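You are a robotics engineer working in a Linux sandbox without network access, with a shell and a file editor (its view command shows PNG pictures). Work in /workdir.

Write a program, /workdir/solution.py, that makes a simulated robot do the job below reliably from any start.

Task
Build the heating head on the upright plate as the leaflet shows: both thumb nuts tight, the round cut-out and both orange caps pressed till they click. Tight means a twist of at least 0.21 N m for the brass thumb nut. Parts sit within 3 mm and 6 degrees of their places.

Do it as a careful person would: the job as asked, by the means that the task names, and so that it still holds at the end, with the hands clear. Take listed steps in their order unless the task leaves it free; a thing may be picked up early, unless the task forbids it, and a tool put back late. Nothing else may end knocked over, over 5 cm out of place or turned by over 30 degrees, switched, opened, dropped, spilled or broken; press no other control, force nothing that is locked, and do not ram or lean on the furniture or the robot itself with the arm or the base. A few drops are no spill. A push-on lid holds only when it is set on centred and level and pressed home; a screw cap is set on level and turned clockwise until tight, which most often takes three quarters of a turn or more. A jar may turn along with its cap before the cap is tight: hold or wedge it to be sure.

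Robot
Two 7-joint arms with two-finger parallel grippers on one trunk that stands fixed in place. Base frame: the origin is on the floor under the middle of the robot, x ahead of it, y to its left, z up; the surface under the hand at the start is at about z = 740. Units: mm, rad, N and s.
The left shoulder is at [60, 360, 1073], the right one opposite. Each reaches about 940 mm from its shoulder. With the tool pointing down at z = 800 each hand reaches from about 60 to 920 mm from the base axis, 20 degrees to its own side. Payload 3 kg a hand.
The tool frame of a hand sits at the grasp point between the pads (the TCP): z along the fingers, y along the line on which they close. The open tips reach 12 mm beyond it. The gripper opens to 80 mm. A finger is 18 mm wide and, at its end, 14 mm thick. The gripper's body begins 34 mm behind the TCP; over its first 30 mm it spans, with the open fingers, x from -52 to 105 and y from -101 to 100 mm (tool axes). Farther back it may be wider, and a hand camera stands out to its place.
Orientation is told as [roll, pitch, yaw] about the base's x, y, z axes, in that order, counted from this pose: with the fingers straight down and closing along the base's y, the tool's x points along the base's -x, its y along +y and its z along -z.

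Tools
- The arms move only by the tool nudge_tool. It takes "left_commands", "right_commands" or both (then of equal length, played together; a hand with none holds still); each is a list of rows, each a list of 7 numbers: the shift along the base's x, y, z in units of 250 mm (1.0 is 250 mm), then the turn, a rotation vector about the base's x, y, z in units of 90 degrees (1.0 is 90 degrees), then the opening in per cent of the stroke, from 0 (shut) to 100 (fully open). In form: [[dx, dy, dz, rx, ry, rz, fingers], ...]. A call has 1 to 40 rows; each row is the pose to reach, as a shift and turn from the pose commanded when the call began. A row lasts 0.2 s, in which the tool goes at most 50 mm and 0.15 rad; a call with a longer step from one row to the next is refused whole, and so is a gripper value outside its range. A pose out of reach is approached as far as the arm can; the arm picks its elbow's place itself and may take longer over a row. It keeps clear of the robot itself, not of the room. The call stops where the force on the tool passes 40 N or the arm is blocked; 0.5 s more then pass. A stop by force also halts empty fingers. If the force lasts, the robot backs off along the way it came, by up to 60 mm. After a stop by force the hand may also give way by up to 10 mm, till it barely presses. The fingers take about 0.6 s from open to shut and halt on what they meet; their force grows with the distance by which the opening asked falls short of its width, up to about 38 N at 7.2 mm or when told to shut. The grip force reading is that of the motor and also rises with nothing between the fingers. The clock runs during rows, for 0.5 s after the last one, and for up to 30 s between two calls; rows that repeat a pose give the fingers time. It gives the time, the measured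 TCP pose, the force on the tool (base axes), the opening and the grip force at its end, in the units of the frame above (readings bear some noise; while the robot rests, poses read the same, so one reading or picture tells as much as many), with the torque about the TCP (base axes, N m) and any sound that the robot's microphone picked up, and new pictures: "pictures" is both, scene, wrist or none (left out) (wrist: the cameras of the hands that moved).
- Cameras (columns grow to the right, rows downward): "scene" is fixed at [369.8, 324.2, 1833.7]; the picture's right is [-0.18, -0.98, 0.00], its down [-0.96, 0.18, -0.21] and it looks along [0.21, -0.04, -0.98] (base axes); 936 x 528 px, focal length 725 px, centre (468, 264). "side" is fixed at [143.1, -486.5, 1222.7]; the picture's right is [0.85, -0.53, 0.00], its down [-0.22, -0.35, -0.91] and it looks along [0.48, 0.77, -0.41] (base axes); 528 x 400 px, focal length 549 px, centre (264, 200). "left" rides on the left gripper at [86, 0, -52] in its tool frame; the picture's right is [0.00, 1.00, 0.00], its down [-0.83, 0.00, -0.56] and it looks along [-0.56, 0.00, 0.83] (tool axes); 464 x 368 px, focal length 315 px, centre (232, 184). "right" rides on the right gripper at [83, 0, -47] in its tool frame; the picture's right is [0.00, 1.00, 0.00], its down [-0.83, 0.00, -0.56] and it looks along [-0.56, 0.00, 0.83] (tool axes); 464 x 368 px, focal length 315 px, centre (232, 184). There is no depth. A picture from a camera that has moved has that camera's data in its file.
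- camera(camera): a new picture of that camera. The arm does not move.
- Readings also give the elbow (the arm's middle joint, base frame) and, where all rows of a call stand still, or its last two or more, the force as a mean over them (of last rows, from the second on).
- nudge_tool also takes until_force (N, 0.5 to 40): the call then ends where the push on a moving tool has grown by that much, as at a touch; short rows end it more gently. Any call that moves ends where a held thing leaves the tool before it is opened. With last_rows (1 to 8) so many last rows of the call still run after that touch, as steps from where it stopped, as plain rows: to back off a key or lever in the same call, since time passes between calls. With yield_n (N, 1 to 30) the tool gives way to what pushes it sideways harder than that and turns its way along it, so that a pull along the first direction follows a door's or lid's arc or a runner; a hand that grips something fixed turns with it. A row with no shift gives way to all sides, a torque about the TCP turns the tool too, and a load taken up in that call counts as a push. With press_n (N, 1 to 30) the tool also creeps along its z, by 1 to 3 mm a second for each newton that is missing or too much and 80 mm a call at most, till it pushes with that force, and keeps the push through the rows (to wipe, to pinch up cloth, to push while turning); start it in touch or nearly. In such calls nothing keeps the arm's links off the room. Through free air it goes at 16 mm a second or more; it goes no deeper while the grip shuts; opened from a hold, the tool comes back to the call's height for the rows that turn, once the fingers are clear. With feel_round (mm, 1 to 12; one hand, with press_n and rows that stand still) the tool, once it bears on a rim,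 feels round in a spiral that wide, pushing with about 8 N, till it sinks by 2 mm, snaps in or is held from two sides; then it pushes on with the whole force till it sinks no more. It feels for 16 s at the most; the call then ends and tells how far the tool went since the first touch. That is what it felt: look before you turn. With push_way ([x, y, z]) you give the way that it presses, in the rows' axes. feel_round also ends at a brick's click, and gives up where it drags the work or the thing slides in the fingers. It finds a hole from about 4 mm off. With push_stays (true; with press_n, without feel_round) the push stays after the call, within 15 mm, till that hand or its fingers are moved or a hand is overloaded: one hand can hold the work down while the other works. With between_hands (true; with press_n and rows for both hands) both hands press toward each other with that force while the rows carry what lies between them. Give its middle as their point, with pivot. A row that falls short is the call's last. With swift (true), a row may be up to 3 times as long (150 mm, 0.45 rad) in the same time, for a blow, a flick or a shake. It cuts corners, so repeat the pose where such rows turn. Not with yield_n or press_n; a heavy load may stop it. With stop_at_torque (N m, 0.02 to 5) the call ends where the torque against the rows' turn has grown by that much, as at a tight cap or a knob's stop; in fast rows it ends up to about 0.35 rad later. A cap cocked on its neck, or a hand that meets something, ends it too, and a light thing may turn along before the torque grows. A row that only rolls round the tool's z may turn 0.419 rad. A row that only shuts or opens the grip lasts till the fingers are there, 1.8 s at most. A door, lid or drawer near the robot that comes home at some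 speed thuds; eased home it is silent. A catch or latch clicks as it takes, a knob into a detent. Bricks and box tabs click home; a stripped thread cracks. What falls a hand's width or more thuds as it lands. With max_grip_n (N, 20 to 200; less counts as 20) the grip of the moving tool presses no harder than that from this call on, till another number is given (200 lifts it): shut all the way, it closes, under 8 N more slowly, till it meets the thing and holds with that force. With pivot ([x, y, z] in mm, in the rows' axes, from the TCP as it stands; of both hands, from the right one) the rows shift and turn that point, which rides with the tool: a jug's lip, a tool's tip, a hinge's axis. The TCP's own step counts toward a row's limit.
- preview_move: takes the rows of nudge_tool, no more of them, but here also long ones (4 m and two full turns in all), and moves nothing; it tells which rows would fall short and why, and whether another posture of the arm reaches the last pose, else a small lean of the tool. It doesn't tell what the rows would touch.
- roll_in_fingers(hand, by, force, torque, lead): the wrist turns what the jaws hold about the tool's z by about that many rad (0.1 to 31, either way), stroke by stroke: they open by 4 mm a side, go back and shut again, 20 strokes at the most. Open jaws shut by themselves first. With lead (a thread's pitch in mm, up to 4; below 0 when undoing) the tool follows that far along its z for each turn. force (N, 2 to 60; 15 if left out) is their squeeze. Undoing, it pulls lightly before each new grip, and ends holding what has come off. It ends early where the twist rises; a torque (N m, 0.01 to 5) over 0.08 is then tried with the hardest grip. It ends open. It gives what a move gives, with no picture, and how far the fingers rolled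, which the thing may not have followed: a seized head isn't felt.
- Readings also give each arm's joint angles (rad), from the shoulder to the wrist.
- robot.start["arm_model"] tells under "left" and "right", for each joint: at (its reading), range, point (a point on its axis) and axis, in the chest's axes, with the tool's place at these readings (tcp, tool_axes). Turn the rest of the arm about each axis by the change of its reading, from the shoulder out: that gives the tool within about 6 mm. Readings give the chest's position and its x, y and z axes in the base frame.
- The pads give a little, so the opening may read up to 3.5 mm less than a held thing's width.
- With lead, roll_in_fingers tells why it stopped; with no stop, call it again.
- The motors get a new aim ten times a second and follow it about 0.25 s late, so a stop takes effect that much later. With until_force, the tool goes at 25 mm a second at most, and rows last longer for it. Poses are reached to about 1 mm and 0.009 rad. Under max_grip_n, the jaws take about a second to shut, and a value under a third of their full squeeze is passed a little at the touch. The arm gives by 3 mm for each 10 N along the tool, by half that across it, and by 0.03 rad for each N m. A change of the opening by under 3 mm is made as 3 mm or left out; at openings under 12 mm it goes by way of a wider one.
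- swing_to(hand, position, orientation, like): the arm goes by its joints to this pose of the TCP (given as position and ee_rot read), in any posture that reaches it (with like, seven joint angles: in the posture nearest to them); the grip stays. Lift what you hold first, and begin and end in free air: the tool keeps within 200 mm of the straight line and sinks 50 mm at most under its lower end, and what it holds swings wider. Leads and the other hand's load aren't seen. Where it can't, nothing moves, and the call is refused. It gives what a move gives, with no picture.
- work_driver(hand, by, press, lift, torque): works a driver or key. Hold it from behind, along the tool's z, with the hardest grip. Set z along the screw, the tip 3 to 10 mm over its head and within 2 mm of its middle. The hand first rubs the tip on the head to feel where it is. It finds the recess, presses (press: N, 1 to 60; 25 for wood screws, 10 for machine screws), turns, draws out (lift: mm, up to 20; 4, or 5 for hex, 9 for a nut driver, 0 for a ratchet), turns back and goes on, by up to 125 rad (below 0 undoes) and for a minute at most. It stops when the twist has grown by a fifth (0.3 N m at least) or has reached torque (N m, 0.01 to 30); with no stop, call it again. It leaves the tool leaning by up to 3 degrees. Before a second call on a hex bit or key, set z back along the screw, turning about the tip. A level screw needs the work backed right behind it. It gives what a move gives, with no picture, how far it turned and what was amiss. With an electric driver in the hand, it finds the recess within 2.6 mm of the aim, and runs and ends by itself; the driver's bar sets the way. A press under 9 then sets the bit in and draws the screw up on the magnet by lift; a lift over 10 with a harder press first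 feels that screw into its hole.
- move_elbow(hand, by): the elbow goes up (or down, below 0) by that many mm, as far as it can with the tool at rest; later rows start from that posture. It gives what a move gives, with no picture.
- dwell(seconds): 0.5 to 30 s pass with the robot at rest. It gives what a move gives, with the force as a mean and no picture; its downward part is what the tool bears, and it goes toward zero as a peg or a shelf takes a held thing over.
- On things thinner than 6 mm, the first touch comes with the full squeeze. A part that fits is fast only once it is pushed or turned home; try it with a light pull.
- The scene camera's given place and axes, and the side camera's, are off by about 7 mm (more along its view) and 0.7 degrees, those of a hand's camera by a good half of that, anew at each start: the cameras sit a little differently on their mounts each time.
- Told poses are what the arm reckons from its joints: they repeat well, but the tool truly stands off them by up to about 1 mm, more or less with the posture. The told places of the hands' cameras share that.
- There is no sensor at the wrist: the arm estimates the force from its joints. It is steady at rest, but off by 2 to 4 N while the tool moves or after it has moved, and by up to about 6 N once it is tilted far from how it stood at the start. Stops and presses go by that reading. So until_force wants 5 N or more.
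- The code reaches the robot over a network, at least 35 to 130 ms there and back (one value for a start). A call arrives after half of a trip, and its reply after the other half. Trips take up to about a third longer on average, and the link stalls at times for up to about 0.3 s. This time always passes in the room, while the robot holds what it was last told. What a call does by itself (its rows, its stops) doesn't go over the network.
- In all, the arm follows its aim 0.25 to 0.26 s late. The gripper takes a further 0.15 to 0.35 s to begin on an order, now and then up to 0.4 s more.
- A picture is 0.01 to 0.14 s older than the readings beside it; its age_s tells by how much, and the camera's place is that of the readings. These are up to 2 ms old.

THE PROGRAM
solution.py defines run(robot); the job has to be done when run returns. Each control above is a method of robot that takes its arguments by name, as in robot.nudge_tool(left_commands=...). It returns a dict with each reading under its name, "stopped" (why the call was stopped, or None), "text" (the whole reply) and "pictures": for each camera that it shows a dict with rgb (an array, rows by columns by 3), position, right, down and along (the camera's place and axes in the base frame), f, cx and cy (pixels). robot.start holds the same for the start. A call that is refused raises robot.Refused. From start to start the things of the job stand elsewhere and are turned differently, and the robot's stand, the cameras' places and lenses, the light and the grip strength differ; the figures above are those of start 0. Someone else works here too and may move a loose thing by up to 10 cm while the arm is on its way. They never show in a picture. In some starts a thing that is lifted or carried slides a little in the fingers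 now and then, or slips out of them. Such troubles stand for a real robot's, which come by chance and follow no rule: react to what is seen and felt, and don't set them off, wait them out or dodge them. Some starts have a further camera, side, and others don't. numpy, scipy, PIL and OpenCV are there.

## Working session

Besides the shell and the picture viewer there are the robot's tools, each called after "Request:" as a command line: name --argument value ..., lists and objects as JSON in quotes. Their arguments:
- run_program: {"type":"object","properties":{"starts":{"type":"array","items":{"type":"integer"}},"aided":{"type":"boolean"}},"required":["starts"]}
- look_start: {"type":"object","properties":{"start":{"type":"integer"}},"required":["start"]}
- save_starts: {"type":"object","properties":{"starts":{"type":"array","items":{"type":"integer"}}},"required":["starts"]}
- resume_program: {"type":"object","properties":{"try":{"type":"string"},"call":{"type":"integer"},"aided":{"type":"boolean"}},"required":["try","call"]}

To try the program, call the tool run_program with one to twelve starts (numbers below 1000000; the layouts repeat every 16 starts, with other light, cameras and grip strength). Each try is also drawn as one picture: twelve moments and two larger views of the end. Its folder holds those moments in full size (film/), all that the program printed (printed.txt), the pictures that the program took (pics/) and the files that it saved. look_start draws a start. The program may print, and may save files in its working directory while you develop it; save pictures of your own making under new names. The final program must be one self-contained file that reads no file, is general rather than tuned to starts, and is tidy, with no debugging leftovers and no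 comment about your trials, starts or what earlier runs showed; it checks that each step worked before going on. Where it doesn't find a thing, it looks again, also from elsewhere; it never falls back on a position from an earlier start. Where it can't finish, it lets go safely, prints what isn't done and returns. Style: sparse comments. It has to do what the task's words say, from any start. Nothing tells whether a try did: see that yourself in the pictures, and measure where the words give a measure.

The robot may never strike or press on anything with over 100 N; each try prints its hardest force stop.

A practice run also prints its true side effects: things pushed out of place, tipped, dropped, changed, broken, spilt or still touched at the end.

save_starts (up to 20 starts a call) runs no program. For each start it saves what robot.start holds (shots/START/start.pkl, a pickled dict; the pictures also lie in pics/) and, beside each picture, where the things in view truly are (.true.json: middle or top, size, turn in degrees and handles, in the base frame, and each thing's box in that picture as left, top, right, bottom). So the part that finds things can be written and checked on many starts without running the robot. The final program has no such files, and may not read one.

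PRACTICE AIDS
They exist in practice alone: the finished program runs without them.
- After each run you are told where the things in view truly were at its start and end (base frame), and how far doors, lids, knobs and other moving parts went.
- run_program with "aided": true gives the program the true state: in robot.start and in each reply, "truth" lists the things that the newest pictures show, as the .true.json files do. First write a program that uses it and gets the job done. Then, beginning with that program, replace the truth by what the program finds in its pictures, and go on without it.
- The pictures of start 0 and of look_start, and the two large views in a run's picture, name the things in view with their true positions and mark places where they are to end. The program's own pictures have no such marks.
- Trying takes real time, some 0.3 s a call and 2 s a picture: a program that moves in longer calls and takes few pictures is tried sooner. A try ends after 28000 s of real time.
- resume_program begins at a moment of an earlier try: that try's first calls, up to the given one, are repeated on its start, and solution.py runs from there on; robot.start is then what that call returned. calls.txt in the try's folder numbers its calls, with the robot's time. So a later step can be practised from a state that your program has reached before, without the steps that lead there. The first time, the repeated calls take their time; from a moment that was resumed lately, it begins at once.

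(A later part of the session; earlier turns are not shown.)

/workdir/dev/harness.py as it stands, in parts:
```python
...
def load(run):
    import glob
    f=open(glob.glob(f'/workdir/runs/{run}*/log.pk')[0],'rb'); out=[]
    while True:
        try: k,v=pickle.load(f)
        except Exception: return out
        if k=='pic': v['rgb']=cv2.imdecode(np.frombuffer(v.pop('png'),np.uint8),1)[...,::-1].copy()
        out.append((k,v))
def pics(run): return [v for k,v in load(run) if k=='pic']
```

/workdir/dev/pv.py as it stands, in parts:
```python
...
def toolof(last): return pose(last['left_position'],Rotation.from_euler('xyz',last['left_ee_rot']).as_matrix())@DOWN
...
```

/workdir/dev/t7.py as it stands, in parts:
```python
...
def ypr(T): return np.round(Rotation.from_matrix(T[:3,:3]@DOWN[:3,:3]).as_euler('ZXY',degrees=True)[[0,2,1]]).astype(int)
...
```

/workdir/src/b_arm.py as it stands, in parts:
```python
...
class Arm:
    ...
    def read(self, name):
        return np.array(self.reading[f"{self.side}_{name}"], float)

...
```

```bash
cd /workdir; cat src/e_scene.py; cat dev/t7.py; cat dev/harness.py; cat dev/S.py; cat dev/build.py; cat dev/lg
```

```text
# ---------------------------------------------------------------- finding things

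FIXTURES = ("leaflet", "stand", "rack", "board")
SHOWS_AS = {"stand": "plate", "rack": "wood", "board": "wood", "element": "tube"}
STANDING, LYING, FREE = (15, 15, 0.3, 0.01, 0.01, 1), (15, 15, 0.6, 0.06, 0.06, 1), (15, 15, 6, 0.6, 0.6, 1)


def postures(name):
    """The ways a thing may rest: its turn, how deep it sits in a hole, and the spread of that pose."""
    def round_about(tilt, count, sink=0.0, spread=STANDING, span=2 * np.pi):
        return [(turn(Z, span * i / count) @ tilt, sink, spread) for i in range(count)]

    level, side, over = np.eye(4), turn(Y, 90 * DEG), turn(X, np.pi)
    if name in FIXTURES:
        return round_about(level, 12)
    if name in ("shield", "pad", "flange"):
        return round_about(level, 6, span=np.pi) + round_about(over, 6 * (name != "pad"), span=np.pi)
    if name == "element":
        return round_about(level, 6, 30, LYING, np.pi) + round_about(side, 12, spread=LYING)
    if name == "tag":
        return round_about(level, 10) + [p for tilt in (over, turn(Y, 0.7), turn(Y, -0.7), turn(X, 0.9), turn(X, -0.9))
                                         for p in round_about(tilt, 10, spread=FREE)]
    if name == "washer":
        return round_about(level, 1) + round_about(turn(Y, 0.8), 6, spread=FREE)
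    if name in EITHER_WAY_UP:
        return round_about(level, 1) + round_about(side, 4, spread=LYING, span=np.pi)
    sunk = {"bush": 8, "link": 20, "sensor": 28}
    return (round_about(level, 1) + round_about(over, 1) + round_about(side, 8, spread=LYING)
            + round_about(level, int(name in sunk), sunk.get(name), LYING))


class Search:
    """Looks in some views for what the known things leave unexplained."""

    def __init__(self, views, known):
        self.views, self.known = views, list(known)
        self.windows = [Window(view, (), self.known, detail=1) for view in views]
        self.ground = Terrain([thing for thing in self.known if not thing.held])
        self.random = np.random.default_rng(0)

    def add(self, thing):
        self.known.append(thing)
        for window in filter(lambda w: w.overlaps(thing), self.windows):
            window.backdrop = -1, *window.draw([thing])[1:]

    def unexplained(self, window, name):
        number = CLASSES.index(SHOWS_AS.get(name, name))
        taken = cv2.dilate(KIN[number][window.backdrop[1] // 3].astype(np.uint8), np.ones((3, 3), np.uint8))
        return window.resemblance(number) * (1 - taken)

    def seeds(self, name, maps):
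        """Places on the ground where a patch of that thing shows, the plainest first."""
        size, found = np.ptp(MESHES[name].corners, axis=0), []
        for window, seen in zip(self.windows, maps):
            count, patches, stats, middles = cv2.connectedComponentsWithStats((seen > 0.45).astype(np.uint8))
            camera, mass = window.view.camera(), ndimage.sum(seen ** 2, patches, range(count))
            for number in np.flatnonzero(stats[1:, cv2.CC_STAT_AREA] > 4) + 1:
                depths = np.arange(40, 700, 2.0)
                ray = apply(camera, np.outer(depths, [*(middles[number] - window.view.centre) / window.view.focal, 1]))
                hits = np.flatnonzero(ray[:, 2] < self.ground.heights(ray) + min(size[2] / 2, 16 if size[0] < 80 else 99))
                if len(hits):
                    share = mass[number] * (depths[hits[0]] / window.view.focal) ** 2 / (size[0] * size[1])
                    found.append((min(share, 1) * mass[number] / stats[number, cv2.CC_STAT_AREA], ray[hits[0]]))
        return [point for worth, point in sorted(found, key=lambda f: -f[0]) if worth > 0.04]

    def support(self, name, maps, poses):
        """How much of a thing at each of these poses falls on what looks like it."""
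        points, classes = MESHES[name].samples
        points = points[KIN[CLASSES.index(SHOWS_AS.get(name, name))][classes]]
        points, total = points @ poses[..., :3, :3].swapaxes(-1, -2) + poses[..., None, :3, 3], 0.0
        for window, seen in zip(self.windows, maps):
            cells, depths = window.view.project(points)
            inside = ((cells > 0) & (cells < window.cells - 1)).all(-1) & (depths > 20)
            column, row = np.moveaxis((cells * inside[..., None] + 0.5).astype(int), -1, 0)
            total += ((seen[row, column] - 0.5) * inside * (window.backdrop[2][row, column] * (depths - 3) < 1)).mean(-1)
        return total

    def guesses(self, name, maps, seed):
        """Rough poses near a seed, one for each likely posture, with their spreads."""
        shape, options = MESHES[name], postures(name)
        middle, reach = shape.corners.mean(0), norm(np.ptp(shape.corners, axis=0)[:2]) / 2
        floor = TABLE if name in FIXTURES else float(self.ground.heights(seed))
        turns = np.array([tilt @ pose(-middle) for tilt, _, _ in options])
        state = np.array([(*seed[:2], floor - sink - apply(frame, shape.triangles)[..., 2].min(), 0)
                          for frame, (_, sink, _) in zip(turns, options)])
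        rounds = 5 + int(np.sqrt(reach))
        for scale in np.geomspace(1, 0.08, rounds):
            noise = self.random.normal(size=(len(state), 24, 4)) * (0.4 * reach + 3, 0.4 * reach + 3, 0, 0.3) * scale
            noise[:, 0] = 0
            tries = state[:, None] + noise
            poses = np.tile(np.eye(4), (*tries.shape[:2], 1, 1))
            poses[..., :3, 3] = tries[..., :3]
            poses[..., :3, :3] = Rotation.from_euler("z", tries[..., 3].ravel()).as_matrix().reshape(-1, 24, 3, 3)
            poses = poses @ turns[:, None]
            scores = self.support(name, maps, poses)
            best = np.arange(len(state)), scores.argmax(1)
            state = tries[best]
        scores, poses = scores[best], poses[best]
        order = np.argsort(-scores)[:11 if reach < 30 else 4]
        return [(Thing(name, poses[i]), options[i][2]) for i in order if scores[i] > max(0.05, 0.3 * scores.max())]

    def resolve(self, guesses, most=4):
        """Fits the guesses to the views that show most of them, and gives the best with its agreement."""
        first = guesses[0][0]
        windows = windows_on([thing for thing, _ in guesses], self.views, self.known, detail=2)
        windows = sorted(windows, key=lambda window: -agreement(first, [window])[1])[:most]
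        coarse = (6, 4, 3) if first.name in FIXTURES else (3,)
        results = []
        for thing, spread in guesses:
            fit([thing], windows, spread, (*coarse, 2, 1.5, 1.2))
            results.append((agreement(thing, windows)[0] - 0.04 * (spread == FREE), thing))
        other = Thing(first.name, max(results, key=lambda result: result[0])[1].pose)
        fixed = first.name in FIXTURES
        other.move([0, 0, 0, 0, 0, np.pi * fixed])
        fit([other], windows, STANDING if fixed else FREE, (2, 2, 1.5, 1.2, 1.2))
        results.append((agreement(other, windows)[0] - 0.04 * (not fixed), other))
        return max(results, key=lambda result: result[0])

    def find(self, name, count=1):
        """Up to that many things of one kind, the best first."""
        maps = [self.unexplained(window, name) for window in self.windows]
        reach, tried, found = norm(np.ptp(MESHES[name].corners, axis=0)[:2]) / 2, [], []
        for seed in self.seeds(name, maps):
            if len(tried) > 2 * count + 8 or sum(score > 0.7 for score, _ in found) >= count:
                break
            if all(norm((seed - point)[:2]) > 0.8 * reach + 3 for point in tried):
                tried.append(seed)
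                guesses = self.guesses(name, maps, seed)
                if guesses:
                    found.append(self.resolve(guesses))
                    tried += [found[-1][1].centre] * (found[-1][0] > 0.5)
        kept = []
        for score, thing in sorted(found, key=lambda result: -result[0]):
            if score > 0.35 and all(norm(thing.centre - other.centre) > reach for _, other in kept):
                kept.append((score, thing))
        return kept[:count]
from pv import *
st=pickle.load(open('/workdir/shots/0/start.pkl','rb'))
KN=Kinematics(st['arm_model']['left'],pose(st['chest position'],np.transpose(st['chest axes'])))
ORDER=[('element',0,-61),('link',37,-22),('sensor',-37,-30),('bead',19,3),('bead',-19,3),('spacer',56,0),('spacer',-56,0),('shield',0,8),('pad',0,20),('flange',0,30),('tag',56,40),('washer',-56,40),
 ('nut',56,42),('nut',-56,42),('cutout',0,36),('bush',19,32),('bush',-19,32),('cap',19,52),('cap',-19,52)]
def ypr(T): return np.round(Rotation.from_matrix(T[:3,:3]@DOWN[:3,:3]).as_euler('ZXY',degrees=True)[[0,2,1]]).astype(int)
def scene(s):
    K,_=pickle.load(open(f'/workdir/data/scene_{s}.pk','rb')); return [Thing(n,p) for n,p in K]
if __name__=='__main__':
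  for s in eval(sys.argv[1]):
    K=scene(s); P=[t for t in K if t.name=='stand'][0].pose@shift(z=PLATE_HEIGHT); done=[]; out=[]; t0=time.process_time()
    for n,y,z in ORDER:
        c=[t for t in K if t.name==n and t not in done]
        if not c: continue
        t=c[0]; te=Terrain([o for o in K if o is not t]); g=plan_grasp(t,te,KN)
        if not g:
            d=plan_drag(t,te,KN); out.append(f'{n}:NONE{np.round(t.centre).astype(int)}'+(f'drag{ypr(d[0])}{(d[1]-d[0])[:2,3].round()}' if d else ''))
        else:
            H=inverse(g.tool)@t.pose; p=righting_pitch(n,H)/DEG
            if g.cost>(11 if n in('cap','cutout') else 3): out.append(f'{n}:{g.cost:.1f}{ypr(g.tool)}'+(f'rp{p:.0f}' if g.firm else 'loose'))
        t.pose=P@shift(0,y,z); done.append(t)
    print(s,f'{time.process_time()-t0:.0f}s',' '.join(out),flush=True)
"""logging proxy for dev runs"""
import time,pickle,os,numpy as np,cv2
class Proxy:
    def __init__(s,robot,echo=False):
        s._r=robot; s.start=robot.start; s.Refused=robot.Refused; s.n=0; s.echo=echo; s.f=open('calls.log','w'); s.pk=open('log.pk','wb'); s.last=robot.start; s.t0=time.time()
        s.put(('start',{k:v for k,v in robot.start.items() if k!='pictures'}))
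    def put(s,x): pickle.dump(x,s.pk); s.pk.flush()
    def note(s,*a):
        line=' '.join(str(np.round(x,2).tolist()) if isinstance(x,(np.ndarray,float,np.floating)) else str(x) for x in a)
        s.f.write('# '+line+'\n'); s.f.flush()
        if s.echo: print('#',line)
    def __getattr__(s,name):
        fn=getattr(s._r,name)
        def call(**kw):
            s.n+=1
            try: o=fn(**kw)
            except s.Refused as e: s.note('REFUSED',name,str(e)[:300]); raise
            if name=='camera':
                for k,p in o['pictures'].items():
                    q={a:b for a,b in p.items() if a!='rgb'}; q['png']=cv2.imencode('.png',p['rgb'][...,::-1])[1].tobytes(); q.update(n=s.n,side=k,last={a:b for a,b in s.last.items() if a not in('pictures','text','arm_model')}); s.put(('pic',q))
                line=f'{s.n} camera {kw.get("camera")}'
            else:
                side='right' if 'right_commands' in kw or kw.get('hand')=='right' else 'left'; rows=kw.get(side+'_commands')
                if 'left_position' in o: s.last=o
                R=lambda k,d=1:' '.join(f'{x:.{d}f}' for x in np.atleast_1d(o.get(side+'_'+k,0)))
                opt=' '.join(f'{k}={np.round(v,2).tolist() if not isinstance(v,str) else v}' for k,v in kw.items() if not k.endswith('commands') and k not in('hand','like'))
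                d=f'{len(rows)}r d=({" ".join(f"{x*250:.1f}" for x in rows[-1][:3])}) g={rows[-1][6]*.8:.1f}' if rows else name
                extra=' | '.join(l for l in o['text'].split('\n') if l and not l.startswith(('t:','left_','right_','chest','left joints','right joints','truth')))
                line=f'{s.n} t={o.get("t",0):.0f} {side[0]} {d} {opt} -> ({R("position")}) rot({R("ee_rot",3)}) F({R("wrist_force")}) w={R("width")} gf={R("grasp_force",0)} {extra[:400]}'
                s.put(('call',dict(n=s.n,name=name,kw=kw,o={a:b for a,b in o.items() if a not in('pictures',)})))
            s.f.write(line+'\n'); s.f.flush()
            if s.echo: print(line)
            return o
        return call
def load(run):
    import glob
    f=open(glob.glob(f'/workdir/runs/{run}*/log.pk')[0],'rb'); out=[]
    while True:
        try: k,v=pickle.load(f)
        except Exception: return out
        if k=='pic': v['rgb']=cv2.imdecode(np.frombuffer(v.pop('png'),np.uint8),1)[...,::-1].copy()
        out.append((k,v))
def pics(run): return [v for k,v in load(run) if k=='pic']
import os; os.environ['OPENBLAS_NUM_THREADS']='1'
import sys,glob,time,pickle; sys.path.insert(0,'/workdir/dev')
for _f in sorted(glob.glob('/workdir/src/*.py')): exec(compile(open(_f).read(),_f,'exec'))
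WEIGHTS=open('/workdir/dev/weights.txt').read()
np.set_printoptions(precision=2,suppress=True,linewidth=170)
"""build.py NET [qstep] : writes dev/weights.txt ; build.py : concatenates src into solution.py"""
import sys,pickle,glob,lzma,base64,numpy as np
def pack(net,q):
    sys.path.insert(0,'/workdir/dev'); from net import SHAPES
    P=pickle.load(open(net,'rb')); out=b''
    for k in SHAPES:
        W=P[k]; s=np.maximum(np.sqrt((W**2).mean((0,1)))*q,np.abs(W).max((0,1))/126).clip(1e-4).astype('<f2')
        out+=np.round(W/s.astype('f4')).clip(-127,127).astype('i1').tobytes()+s.tobytes()+P[k+'b'].astype('<f2').tobytes()
    t=base64.b85encode(lzma.compress(out,format=lzma.FORMAT_XZ,filters=[dict(id=lzma.FILTER_LZMA2,preset=9,lc=0,lp=0,pb=0)])).decode()
    open('/workdir/dev/weights.txt','w').write('\n'.join(t[i:i+120] for i in range(0,len(t),120))); print(len(out),len(t))
def source():
    return ''.join(open(f).read() for f in sorted(glob.glob('/workdir/src/*.py')))+'\n\nWEIGHTS = """\n'+open('/workdir/dev/weights.txt').read()+'\n"""\n'
if __name__=='__main__':
    if len(sys.argv)>1: pack(sys.argv[1],float(sys.argv[2]) if len(sys.argv)>2 else .04)
    else: open('/workdir/solution.py','w').write(source())
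#!/bin/bash
# lg RUN FROM TO : compact call log
awk -v a=${2:-0} -v b=${3:-99999} '{ if ($1 ~ /^[0-9]+$/) n=$1; if (n>=a && n<=b) print }' /workdir/runs/$1*/calls.log | grep -v -e " camera " -e "# pic" | sed -e 's/stopped in row [0-9]* (left hand): the force on the tool changed.*/TOUCH/' -e 's/stops so far: [0-9]*, the hardest at [0-9]* N//' -e 's/ rot([^)]*)//' -e 's/until_force/uf/' -e 's/ t=[0-9]* l / /' | cut -c1-${W:-200}
```

```bash
cd /workdir; cat dev/pv.py; cat dev/t3.py; cat dev/mech2.py
```

```text
"""helpers for offline perception tests"""
from S import *
import harness,json
from lib import sheet
from synth import PAL
SURVEY={s:(f'010_start{s}' if s in(19,20,22,23) else f'011_start{s}') for s in range(16,32)}
NAMES=dict(element='element',sensor='sensor',link='link',bead='bead',spacer='spacer',bush='bush',shield='shield',pad='pad',flange='flange',tag='tag',washer='washer',nut='nut',cap='cap',cutout='cut-out')
def truth(s):
    out=[]
    for f in glob.glob(f'/workdir/shots/{s%16}/pics/*.true.json'):
        for t in json.load(open(f))['things']:
            n=[k for k,v in NAMES.items() if t['name'].endswith(v)]
            if n and not any(o['centre']==t['centre'] for o in out): out.append(dict(t,name=n[0]))
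    return out
def toolof(last): return pose(last['left_position'],Rotation.from_euler('xyz',last['left_ee_rot']).as_matrix())@DOWN
def told_mount(p): return inverse(toolof(p['last']))@pose(p['position'],Rotation.from_matrix(np.transpose([p['right'],p['down'],p['along']])).as_matrix())
def mount_thing(M): return Thing('camera',M,True,prism(rectangle(1,1),-1,1,'background'))
def load_views(run,sel=lambda p:True):
    P=[p for p in harness.pics(run) if p['side']=='left' and sel(p)]; m=Camera(told_mount(P[0]),P[:20]); V=[]
    for p in P: v=View(p,toolof(p['last']),p['last']['left_width'],m); v.rgb=p['rgb']; v.n=p['n']; V.append(v)
    return V,m
def overlay(v,things,s=2,seg=False,fing=True):
    w=Window(v,(),(),detail=1); w.scale=2*s; w.backdrop=(-1,0,0.); o,l,_=w.draw(list(things)+[v.fingers]*fing); k=o*100+l
    im=(v.classes@PAL/255*(v.kinds/255@np.array([.7,1,.35]))[...,None]).clip(0,255).astype('u1') if seg else v.rgb
    im=cv2.resize(im,k.shape[::-1],interpolation=cv2.INTER_CUBIC); e=(k!=np.roll(k,1,0))|(k!=np.roll(k,1,1)); im[e]=(im[e]*.4+np.array([0,255,0])*.6); return im
def crop(v,things,t,n=120,s=2,**kw):
    im=np.pad(overlay(v,things,s,**kw),((n,n),(n,n),(0,0))); c=((v.project(t.centre,t.held)[0]+.5)*2*s).astype(int).clip(0,(464*s,368*s))+n
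    return im[c[1]-n//2:c[1]+n//2,c[0]-n//2:c[0]+n//2]
def desc(t): return f'{t.name:8s}{t.centre} tilt {angle_between(t.pose[:3,2],Z)/DEG:.0f} yaw {heading(t.pose[:3,0] if abs(t.pose[2,2])>.7 else t.pose[:3,2])/DEG:.0f}'
def load_scene(s):
    V,m=load_views(SURVEY[s]); K,m.pose=pickle.load(open(f'/workdir/data/scene_{s}.pk','rb')); return V,[Thing(n,p) for n,p in K]
def best_views(t,V,K,n=2):
    W=windows_on([t],V,K,detail=1); W.sort(key=lambda w:-agreement(t,[w])[1]); return [w.view for w in W[:n]]
from pv import *
COUNTS={"shield":1,"pad":1,"flange":1,"element":1,"nut":2,"tag":1,"bush":2,"link":1,"sensor":1,"bead":2,"cap":2,"cutout":1,"spacer":2,"washer":1}
def level(t):
    t.pose=shift(*t.pose[:2,3],TABLE)@turn(Z,heading(t.pose[:3,0]))
def detect(s):
    T0=time.process_time(); V,m=load_views(SURVEY[s]); A=V; V=V[:20]; known=[]; sc={}
    S=Search(V,known)
    for n in FIXTURES:
        for a,t in S.find(n): known.append(t); S.add(t); sc[t]=a
    for i in range(2):
        for t in known: level(t)
        W=windows_on(known,V,[],detail=1); fit(known,W,(15,15,.1,.001,.001,1),(3,2,1.5,1.2),(3,3,3,.015,.015,.015))
    S=Search(V,known); t1=time.process_time()-T0
    for n,c in COUNTS.items():
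        for a,t in S.find(n,c): known.append(t); S.add(t); sc[t]=a
    tr=truth(s); out=[]
    for t in known:
        c=[x for x in tr if x['name']==t.name]; d=min([t.centre-x['centre'] for x in c],key=norm) if c else None
        tilt=angle_between(t.pose[:3,2],Z)/DEG
        out.append(f'{t.name}:{sc[t]:.2f}'+(f'/t{tilt:.0f}' if tilt>4 else '')+(f'/y{heading(t.pose[:3,0])/DEG:.0f}' if t.name in FIXTURES else '' if d is not None and np.abs(d).max()<1.3 else f'!{np.round(d,1)}' if d is not None and norm(d)<20 else f'@{np.round(t.centre).astype(int)}'))
    miss=[n for n,c in COUNTS.items() if sum(t.name==n for t in known)<c]
    print(s,f'{t1:.0f}s {time.process_time()-T0:.0f}s',' '.join(out),'MISSING' if miss else '',miss or '',flush=True)
    pickle.dump(([(t.name,t.pose) for t in known],m.pose),open(f'/workdir/data/scene_{s}.pk','wb'))
if __name__=='__main__':
    for s in eval(sys.argv[1]): detect(s)
import os; os.environ['OPENBLAS_NUM_THREADS']='1'
import sys,time,pickle; sys.path.insert(0,'/workdir/dev')
from harness import Proxy
exec(''.join(open(f'/workdir/src/{n}.py').read() for n in('a_shapes','b_arm','d_plan')))
class Thing:
    def __init__(s,name,pose): s.name,s.pose=name,pose
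    @property
    def mesh(s): return MESHES[s.name].at(s.pose)
def at(n,x,y,z=740,yaw=0): return Thing(n,shift(x,y,z)@turn(Z,yaw*DEG))
def lying(n,x,y,yaw,r,h): return Thing(n,shift(x,y,740+r)@turn(Z,yaw*DEG)@turn(Y,90*DEG)@shift(z=-h/2))
P=shift(655.2,300.1,853.7)
W=dict(plate=Thing('plate',P),holder=at('holder',655,300),rack=at('rack',602,525),board=at('board',602,75),leaflet=at('leaflet',803,339.5,yaw=-4.3),
 element=Thing('element',P@shift(z=-61)),link=Thing('link',P@shift(0,37,-22)),sensor=Thing('sensor',P@shift(0,-37,-30)),
 bead1=at('bead',684,158),bead2=at('bead',655,-139),spacer1=at('spacer',642,156,748),spacer2=at('spacer',758,261),shield=at('shield',722,548,yaw=-1),pad=at('pad',571,252,yaw=5),flange=at('flange',744,29,yaw=-50),
 tag=Thing('tag',shift(605,83,748)@turn(Z,-12*DEG)@shift(15)),washer=at('washer',632,38,748),nut1=at('nut',507,-10),nut2=at('nut',434,221),bush1=at('bush',574,503,766),bush2=at('bush',574,463,766),
 cutout=lying('cutout',566.8,674.5,11,8,17),cap1=lying('cap',714,417,-75,6.5,16),cap2=lying('cap',661,462,81,6.5,16))
SEAT=dict(bead1=(19,0),bead2=(-19,0),spacer1=(56,0),spacer2=(-56,0),shield=(0,8),pad=(0,20),flange=(0,30),tag=(56,40),washer=(-56,40),nut1=(56,42),nut2=(-56,42),cutout=(0,38),bush1=(19,32),bush2=(-19,32),cap1=(19,51),cap2=(-19,51))
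def seat(k): return P@shift(0,*SEAT[k])
def terrain(*skip): return Terrain([t for k,t in W.items() if k not in skip],740)
def kin(start): return Kinematics(start['arm_model']['left'],pose(start['chest position'],np.transpose(start['chest axes'])))
K=kin(pickle.load(open('/workdir/shots/0/start.pkl','rb')))
def ypr(T): return np.round(Rotation.from_matrix(T[:3,:3]@DOWN[:3,:3]).as_euler('ZXY',degrees=True)[[0,2,1]])
def setup(robot,done=()):
    global R,A,B
    R=Proxy(robot); A=Arm(R,'left'); B=Arm(R,'right')
    for k in done: W[k].pose=seat(k)
    return R,A,B
def snap(tag=''): R.note('pic',tag); R.camera(camera='left')
def up(d,**kw): return A.move(shift(z=d)@A.aim,**kw)
def go(T,te,load=np.zeros((0,3))):
    way=plan_route(A.aim,A.joints,T,te,K,A.opening,load); s=A.move(*way[:-1]); q=K.solve(T)[0][0]
    if abs(q[2]-A.joints[2])>.45:
        U=raised(A.aim,30); q=K.solve(U)[0][0]; R.note('swing',q,A.joints); A.call('swing_to',position=U[:3,3].tolist(),orientation=Rotation.from_matrix(U[:3,:3]@DOWN[:3,:3]).as_euler('xyz').tolist(),like=q.tolist()); R.note('after',A.joints)
    if A.move(T,step=25)=='off course': A.move(T)
def pick(k,force=200):
    t=W[k]; te=terrain(k); g=plan_grasp(t,te,K); R.note('grasp',k,g.tool[:3,3],ypr(g.tool),g.opening,g.cost); A.opening=g.opening
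    go(shift(z=30)@g.tool,terrain()); snap('above'); A.move(shift(z=4)@g.tool,step=10); A.move(g.tool,step=2,until_force=6); A.grip(0,max_grip_n=force); H=inverse(A.aim)@t.pose; up(25,step=8); snap('lifted'); return H
def load_of(k,H): return apply(H,MESHES[W[k].name].triangles.reshape(-1,3)[::3])
def over(k,H,h=12,top=None):
    t=W[k]; n=t.name; te=terrain(k); S=seat(k)
    angs=[0] if n=='tag' else [0,180] if HOLDS[n].across is not None else np.arange(0,360,5.)+ypr(inverse(H))[0]
    goals=[S@turn(Z,a*DEG) for a in angs]; yaw=np.array([ypr(g@inverse(H))[0] for g in goals])
    g=plan_release(n,H,goals,te,K,45,np.abs(np.abs(yaw)-70)/60+(yaw>0)*.3)
    drop=(g.tool@H)[2,3]-S[2,3]; R.note('release',k,g.tool[:3,3],ypr(g.tool),g.opening,g.cost,'drop',drop)
    top=top or (912 if n in('bead','shield','pad','flange','bush','cap') else 901 if n!='cutout' else 893)
    go(raised(g.tool,top+h-(g.tool@H)[2,3]-(10 if n=='shield' else 0)),te,load_of(k,H)); snap('over'); return g
def place(k,H):
    g=over(k,H); s=A.move(shift(z=-1.5)@g.tool,step=4,until_force=6); R.note('short',A.position[2]-g.tool[2,3]); snap('down')
    if A.position[2]-g.tool[2,3]>3:
        A.play([A.aim]*4,press_n=6,feel_round=4,push_way=[0,0,-1]); R.note('short',A.position[2]-g.tool[2,3]); snap('felt')
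        if A.position[2]-g.tool[2,3]>1: A.move(raised(A.aim,g.tool[2,3]-A.aim[2,3]),step=4,until_force=6)
    A.grip(g.opening); W[k].pose=seat(k); up(45,step=12); snap('left')
def set_down(k,H,xy,yaw=0):
    t=W[k]; te=terrain(k); p=float(np.clip(righting_pitch(t.name,H),*PITCH_RANGE)); T=tool_pose((0,0,0),yaw*DEG,p); F=T@H; pts=apply(F,MESHES[t.name].triangles.reshape(-1,3))
    T[:3,3]=(xy[0]-F[0,3],xy[1]-F[1,3],max(740-pts[:,2].min(),741+overhang(T[None])[0])); R.note('set down',k,T[:3,3],ypr(T),'fall',T[2,3]+pts[:,2].min()-740)
    go(shift(z=15)@T,te,load_of(k,H)); snap('over'); A.move(shift(z=-1)@T,step=3,until_force=6); A.grip(HOLDS[t.name].width+8); up(45,step=10); snap('left')
    t.pose=shift(*xy,740)@turn(Z,heading((T@H)[:3,0]) if HOLDS[t.name].across is not None else 0)
if __name__=='__main__':
    for k in SEAT:
        t0=time.time(); te=terrain(k); t1=time.time(); g=plan_grasp(W[k],te,K); t2=time.time()
        print(k,f'{t1-t0:.2f} {t2-t1:.2f}',g and (np.round(g.tool[:3,3]-W[k].pose[:3,3],1),ypr(g.tool),g.opening,round(g.cost,2)))
        W[k].pose=seat(k)
def about(T,c,a,dz=0): return shift(*c[:2],dz)@turn(Z,a)@shift(*-np.array(c[:2]))@T
def stroke(c,angle,dz=0,step=.35,**kw):
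    n=int(np.ceil(abs(angle)/step)); T=A.aim; return A.play([about(T,c,angle*(i+1)/n,dz*(i+1)/n) for i in range(n)],**kw)
def tq(): return A.read('wrist_torque')[2]

def yawof(T):
    y=np.arctan2(-T[0,1],T[1,1]); return y-2*np.pi if y>2.2 else y
def sounds(): return [l for l in A.reading['text'].split('\n') if 'sound' in l or 'click' in l]
```

```bash
cd /workdir/dev; time python3 -c "
import sys,resource
sys.argv=['t7','[24]']
exec(open('t7.py').read())
print(resource.getrusage(resource.RUSAGE_SELF).ru_maxrss/1024)
"; cat /workdir/solution.py | head -60; ls /workdir/runs | tail -12
```

```text
24 28s flange:NONE[804 414 746]drag[30  0 10][   0. -140.] tag:15.7[-157    0  -12]loose nut:4.7[-174   40    0]rp40 cutout:13.5[ 16 -30   0]loose cap:12.1[-7  0  0]loose
434.078125
import sys; sys.path.insert(0,'/workdir/dev')
from mech2 import *
def extra(): return [l for l in A.reading['text'].split('\n') if not l.startswith(('left','right','chest','t:','stops'))]
def run(robot):
    global A
    R,A,B=setup(robot,'bead1 bead2 spacer1 spacer2 shield pad flange tag washer nut1 nut2 cutout bush1 bush2'.split())
    W['cap1']=lying('cap',456,415,180,6.5,16)
    H=pick('cap1'); p=righting_pitch('cap',H); print('H',p/DEG,A.width); set_down('cap1',H,(470,420),0 if p>0 else 180)
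    A.opening=26; T=tool_pose((470,420,754.5),0); go(shift(z=30)@T,terrain()); snap('stood'); A.move(T,step=5); A.grip(0); H=inverse(A.pose)@shift(470,420,740); up(25); snap('lifted')
    T=tool_pose((0,0,0),90*DEG); T[:3,3]=np.array([655.6,318.6,853.7+59+3])-apply(T,H[:3,3])
    go(T,terrain('cap1'),load_of('cap1',H)); snap('over')
    for i in range(30):
        s=up(-1.); print(i,round((A.pose@H)[2,3]-853.7,1),A.force,s,extra())
        if A.force[2]>28 or extra(): break
    snap('down'); A.grip(22); up(40); snap()
014_start0
015_start0
016_start0
017_start0
018_start0
019_start0
020_start0
021_start0
022_start0
023_start0
024_start0
025_start0
real	0m29.168s
user	0m28.293s
sys	0m0.574s
```

View /workdir/start0/pics/000_scene.png

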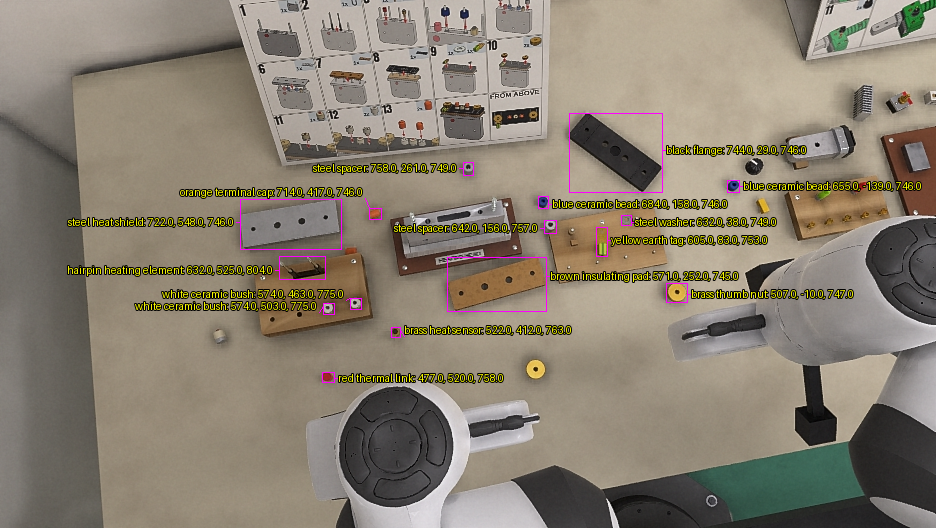

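View /workdir/start0/pics/000_side.png

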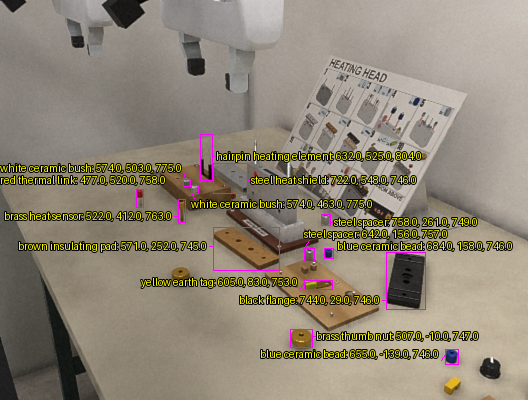

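```bash
cd /workdir/dev; python3 -c "
from pv import *
from t7 import ypr
for p in harness.pics('011_start16')[:26]:
    T=toolof(p['last']); print(p['side'],T[:3,3].round(),ypr(T),np.round(p['position']),np.round(p['along'],2))
L=harness.load('025'); 
for k,v in L:
    if k=='call' and 'heard' in v['o']['text']: print(v['o'].keys()); print(v['o']['text'][-400:]); break
"; tail -2 n2.log; grep -n "def \|^[A-Z]" reallab.py
```

```text
left [422. 336. 991.] [ 0 20  0] [ 358.  336. 1068.] [ 0.25 -0.   -0.97]
left [396. 692. 982.] [-1 20  0] [ 333.  693. 1059.] [ 0.25 -0.01 -0.97]
left [669. 679. 976.] [23  5  0] [ 595.  647. 1034.] [ 0.45  0.19 -0.87]
left [ 640.  704. 1008.] [-99  15   0] [ 651.  773. 1079.] [-0.05 -0.32 -0.94]
left [ 749.  526. 1006.] [-54  15   0] [ 708.  583. 1077.] [ 0.19 -0.27 -0.94]
left [616. 505. 983.] [4 5 0] [ 535.  500. 1041.] [ 0.49  0.03 -0.87]
left [607. 318. 999.] [7 0 0] [ 522.  308. 1050.] [ 0.56  0.06 -0.83]
left [711. 329. 978.] [ 7 15  0] [ 642.  320. 1049.] [ 0.33  0.04 -0.94]
left [723. 334. 991.] [-86  10   0] [ 718.  410. 1056.] [ 0.03 -0.41 -0.91]
left [682. 232. 993.] [-132   10    0] [ 733.  288. 1059.] [-0.27 -0.3  -0.91]
left [ 614.  346. 1004.] [-86   0   0] [ 608.  432. 1054.] [ 0.04 -0.57 -0.82]
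left [ 454.  386. 1012.] [-63   0   0] [ 416.  463. 1062.] [ 0.26 -0.5  -0.82]
left [476. 141. 978.] [44  0  0] [ 414.   81. 1028.] [ 0.41  0.39 -0.82]
left [ 580.  212. 1007.] [83  0  0] [ 570.  126. 1057.] [ 0.07  0.56 -0.83]
left [743. 217. 992.] [67 10  0] [ 713.  148. 1056.] [ 0.16  0.37 -0.91]
left [700.  74. 985.] [-6  5  0] [ 619.   83. 1043.] [ 0.48 -0.05 -0.87]
left [ 659.  -56. 1006.] [-18   5   0] [ 582.  -31. 1063.] [ 0.47 -0.15 -0.87]
left [598. -11. 980.] [62 10  0] [ 563.  -79. 1045.] [ 0.19  0.36 -0.91]
left [ 566.   74. 1013.] [-8 15  0] [ 497.   84. 1084.] [ 0.33 -0.05 -0.94]
left [ 438.   -5. 1011.] [ 6 20  0] [ 375.  -12. 1088.] [ 0.25  0.03 -0.97]
left [ 419.  400. 1000.] [0 0 0] [ 333.  400. 1051.] [ 0.56 -0.   -0.83]
left [ 419.  400. 1000.] [0 0 0] [ 333.  400. 1051.] [ 0.56 -0.   -0.83]
left [ 419.  400. 1000.] [0 0 0] [ 333.  400. 1051.] [ 0.56 -0.   -0.83]
left [ 419.  400. 1000.] [0 0 0] [ 333.  400. 1051.] [ 0.56 -0.   -0.83]
left [ 419.  400. 1000.] [0 0 0] [ 333.  400. 1051.] [ 0.56 -0.   -0.83]
dict_keys(['stopped', 'text', 't', 'left_position', 'left_ee_rot', 'left_wrist_force', 'left_wrist_torque', 'left_width', 'left_grasp_force', 'left_joint angles', 'left_elbow', 'right_position', 'right_ee_rot', 'right_wrist_force', 'right_wrist_torque', 'right_width', 'right_grasp_force', 'right_joint angles', 'right_elbow', "left joints allow a turn about the tool's z of", 'chest position', 'chest axes', 'heard', 'stops so far'])
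[-0.28, 0.27, -0.01]
right_width: 80.0
right_grasp_force: 0.0
right_joint angles: [0.288, -1.014, -0.407, 2.751, -0.349, 1.377, 0.134]
right_elbow: [-148.9, -455.9, 1304.1]
left joints allow a turn about the tool's z of: [5.934, -0.349]
chest position: [-0.1, -0.0, 1073.0]
chest axes: [[1.0, 0.0, 0.0001], [0.0, 1.0, 0.0001], [-0.0001, -0.0001, 1.0]]
heard: snap
stops so far: 1, the hardest at 40 N
0.28 step 8379 loss 0.1658 0.0755
0.32 step 9402 loss 0.1668 0.0754
4:IGN=66
5:C=CLASSES.index
6:BALL=lathe('bead',[(np.sin(a),-np.cos(a)) for a in np.linspace(0,np.pi,7)],count=12)
7:def ball(c,r): return Thing('x',shift(*c),False,Mesh(BALL.triangles*r,IGN))
8:def labels(v,K,unknown=(),odd=()):
30:def paint(l): return np.where((l==IGN)[...,None],np.array([0,90,90],'u1'),synth.colour(np.where(l==IGN,0,l)))
31:def white(v): return (v.rgb*v.mount.gains).clip(0,255).astype('u1')
32:RARE=np.array([0,.02,.03,.03,1,.02,.5,1,1,1,1.3,.15,.1,.1,1,2,.6,1.3,1,1,.01,.12,0])
33:def crops(im,lab,r,n):
40:def survey(s):
```

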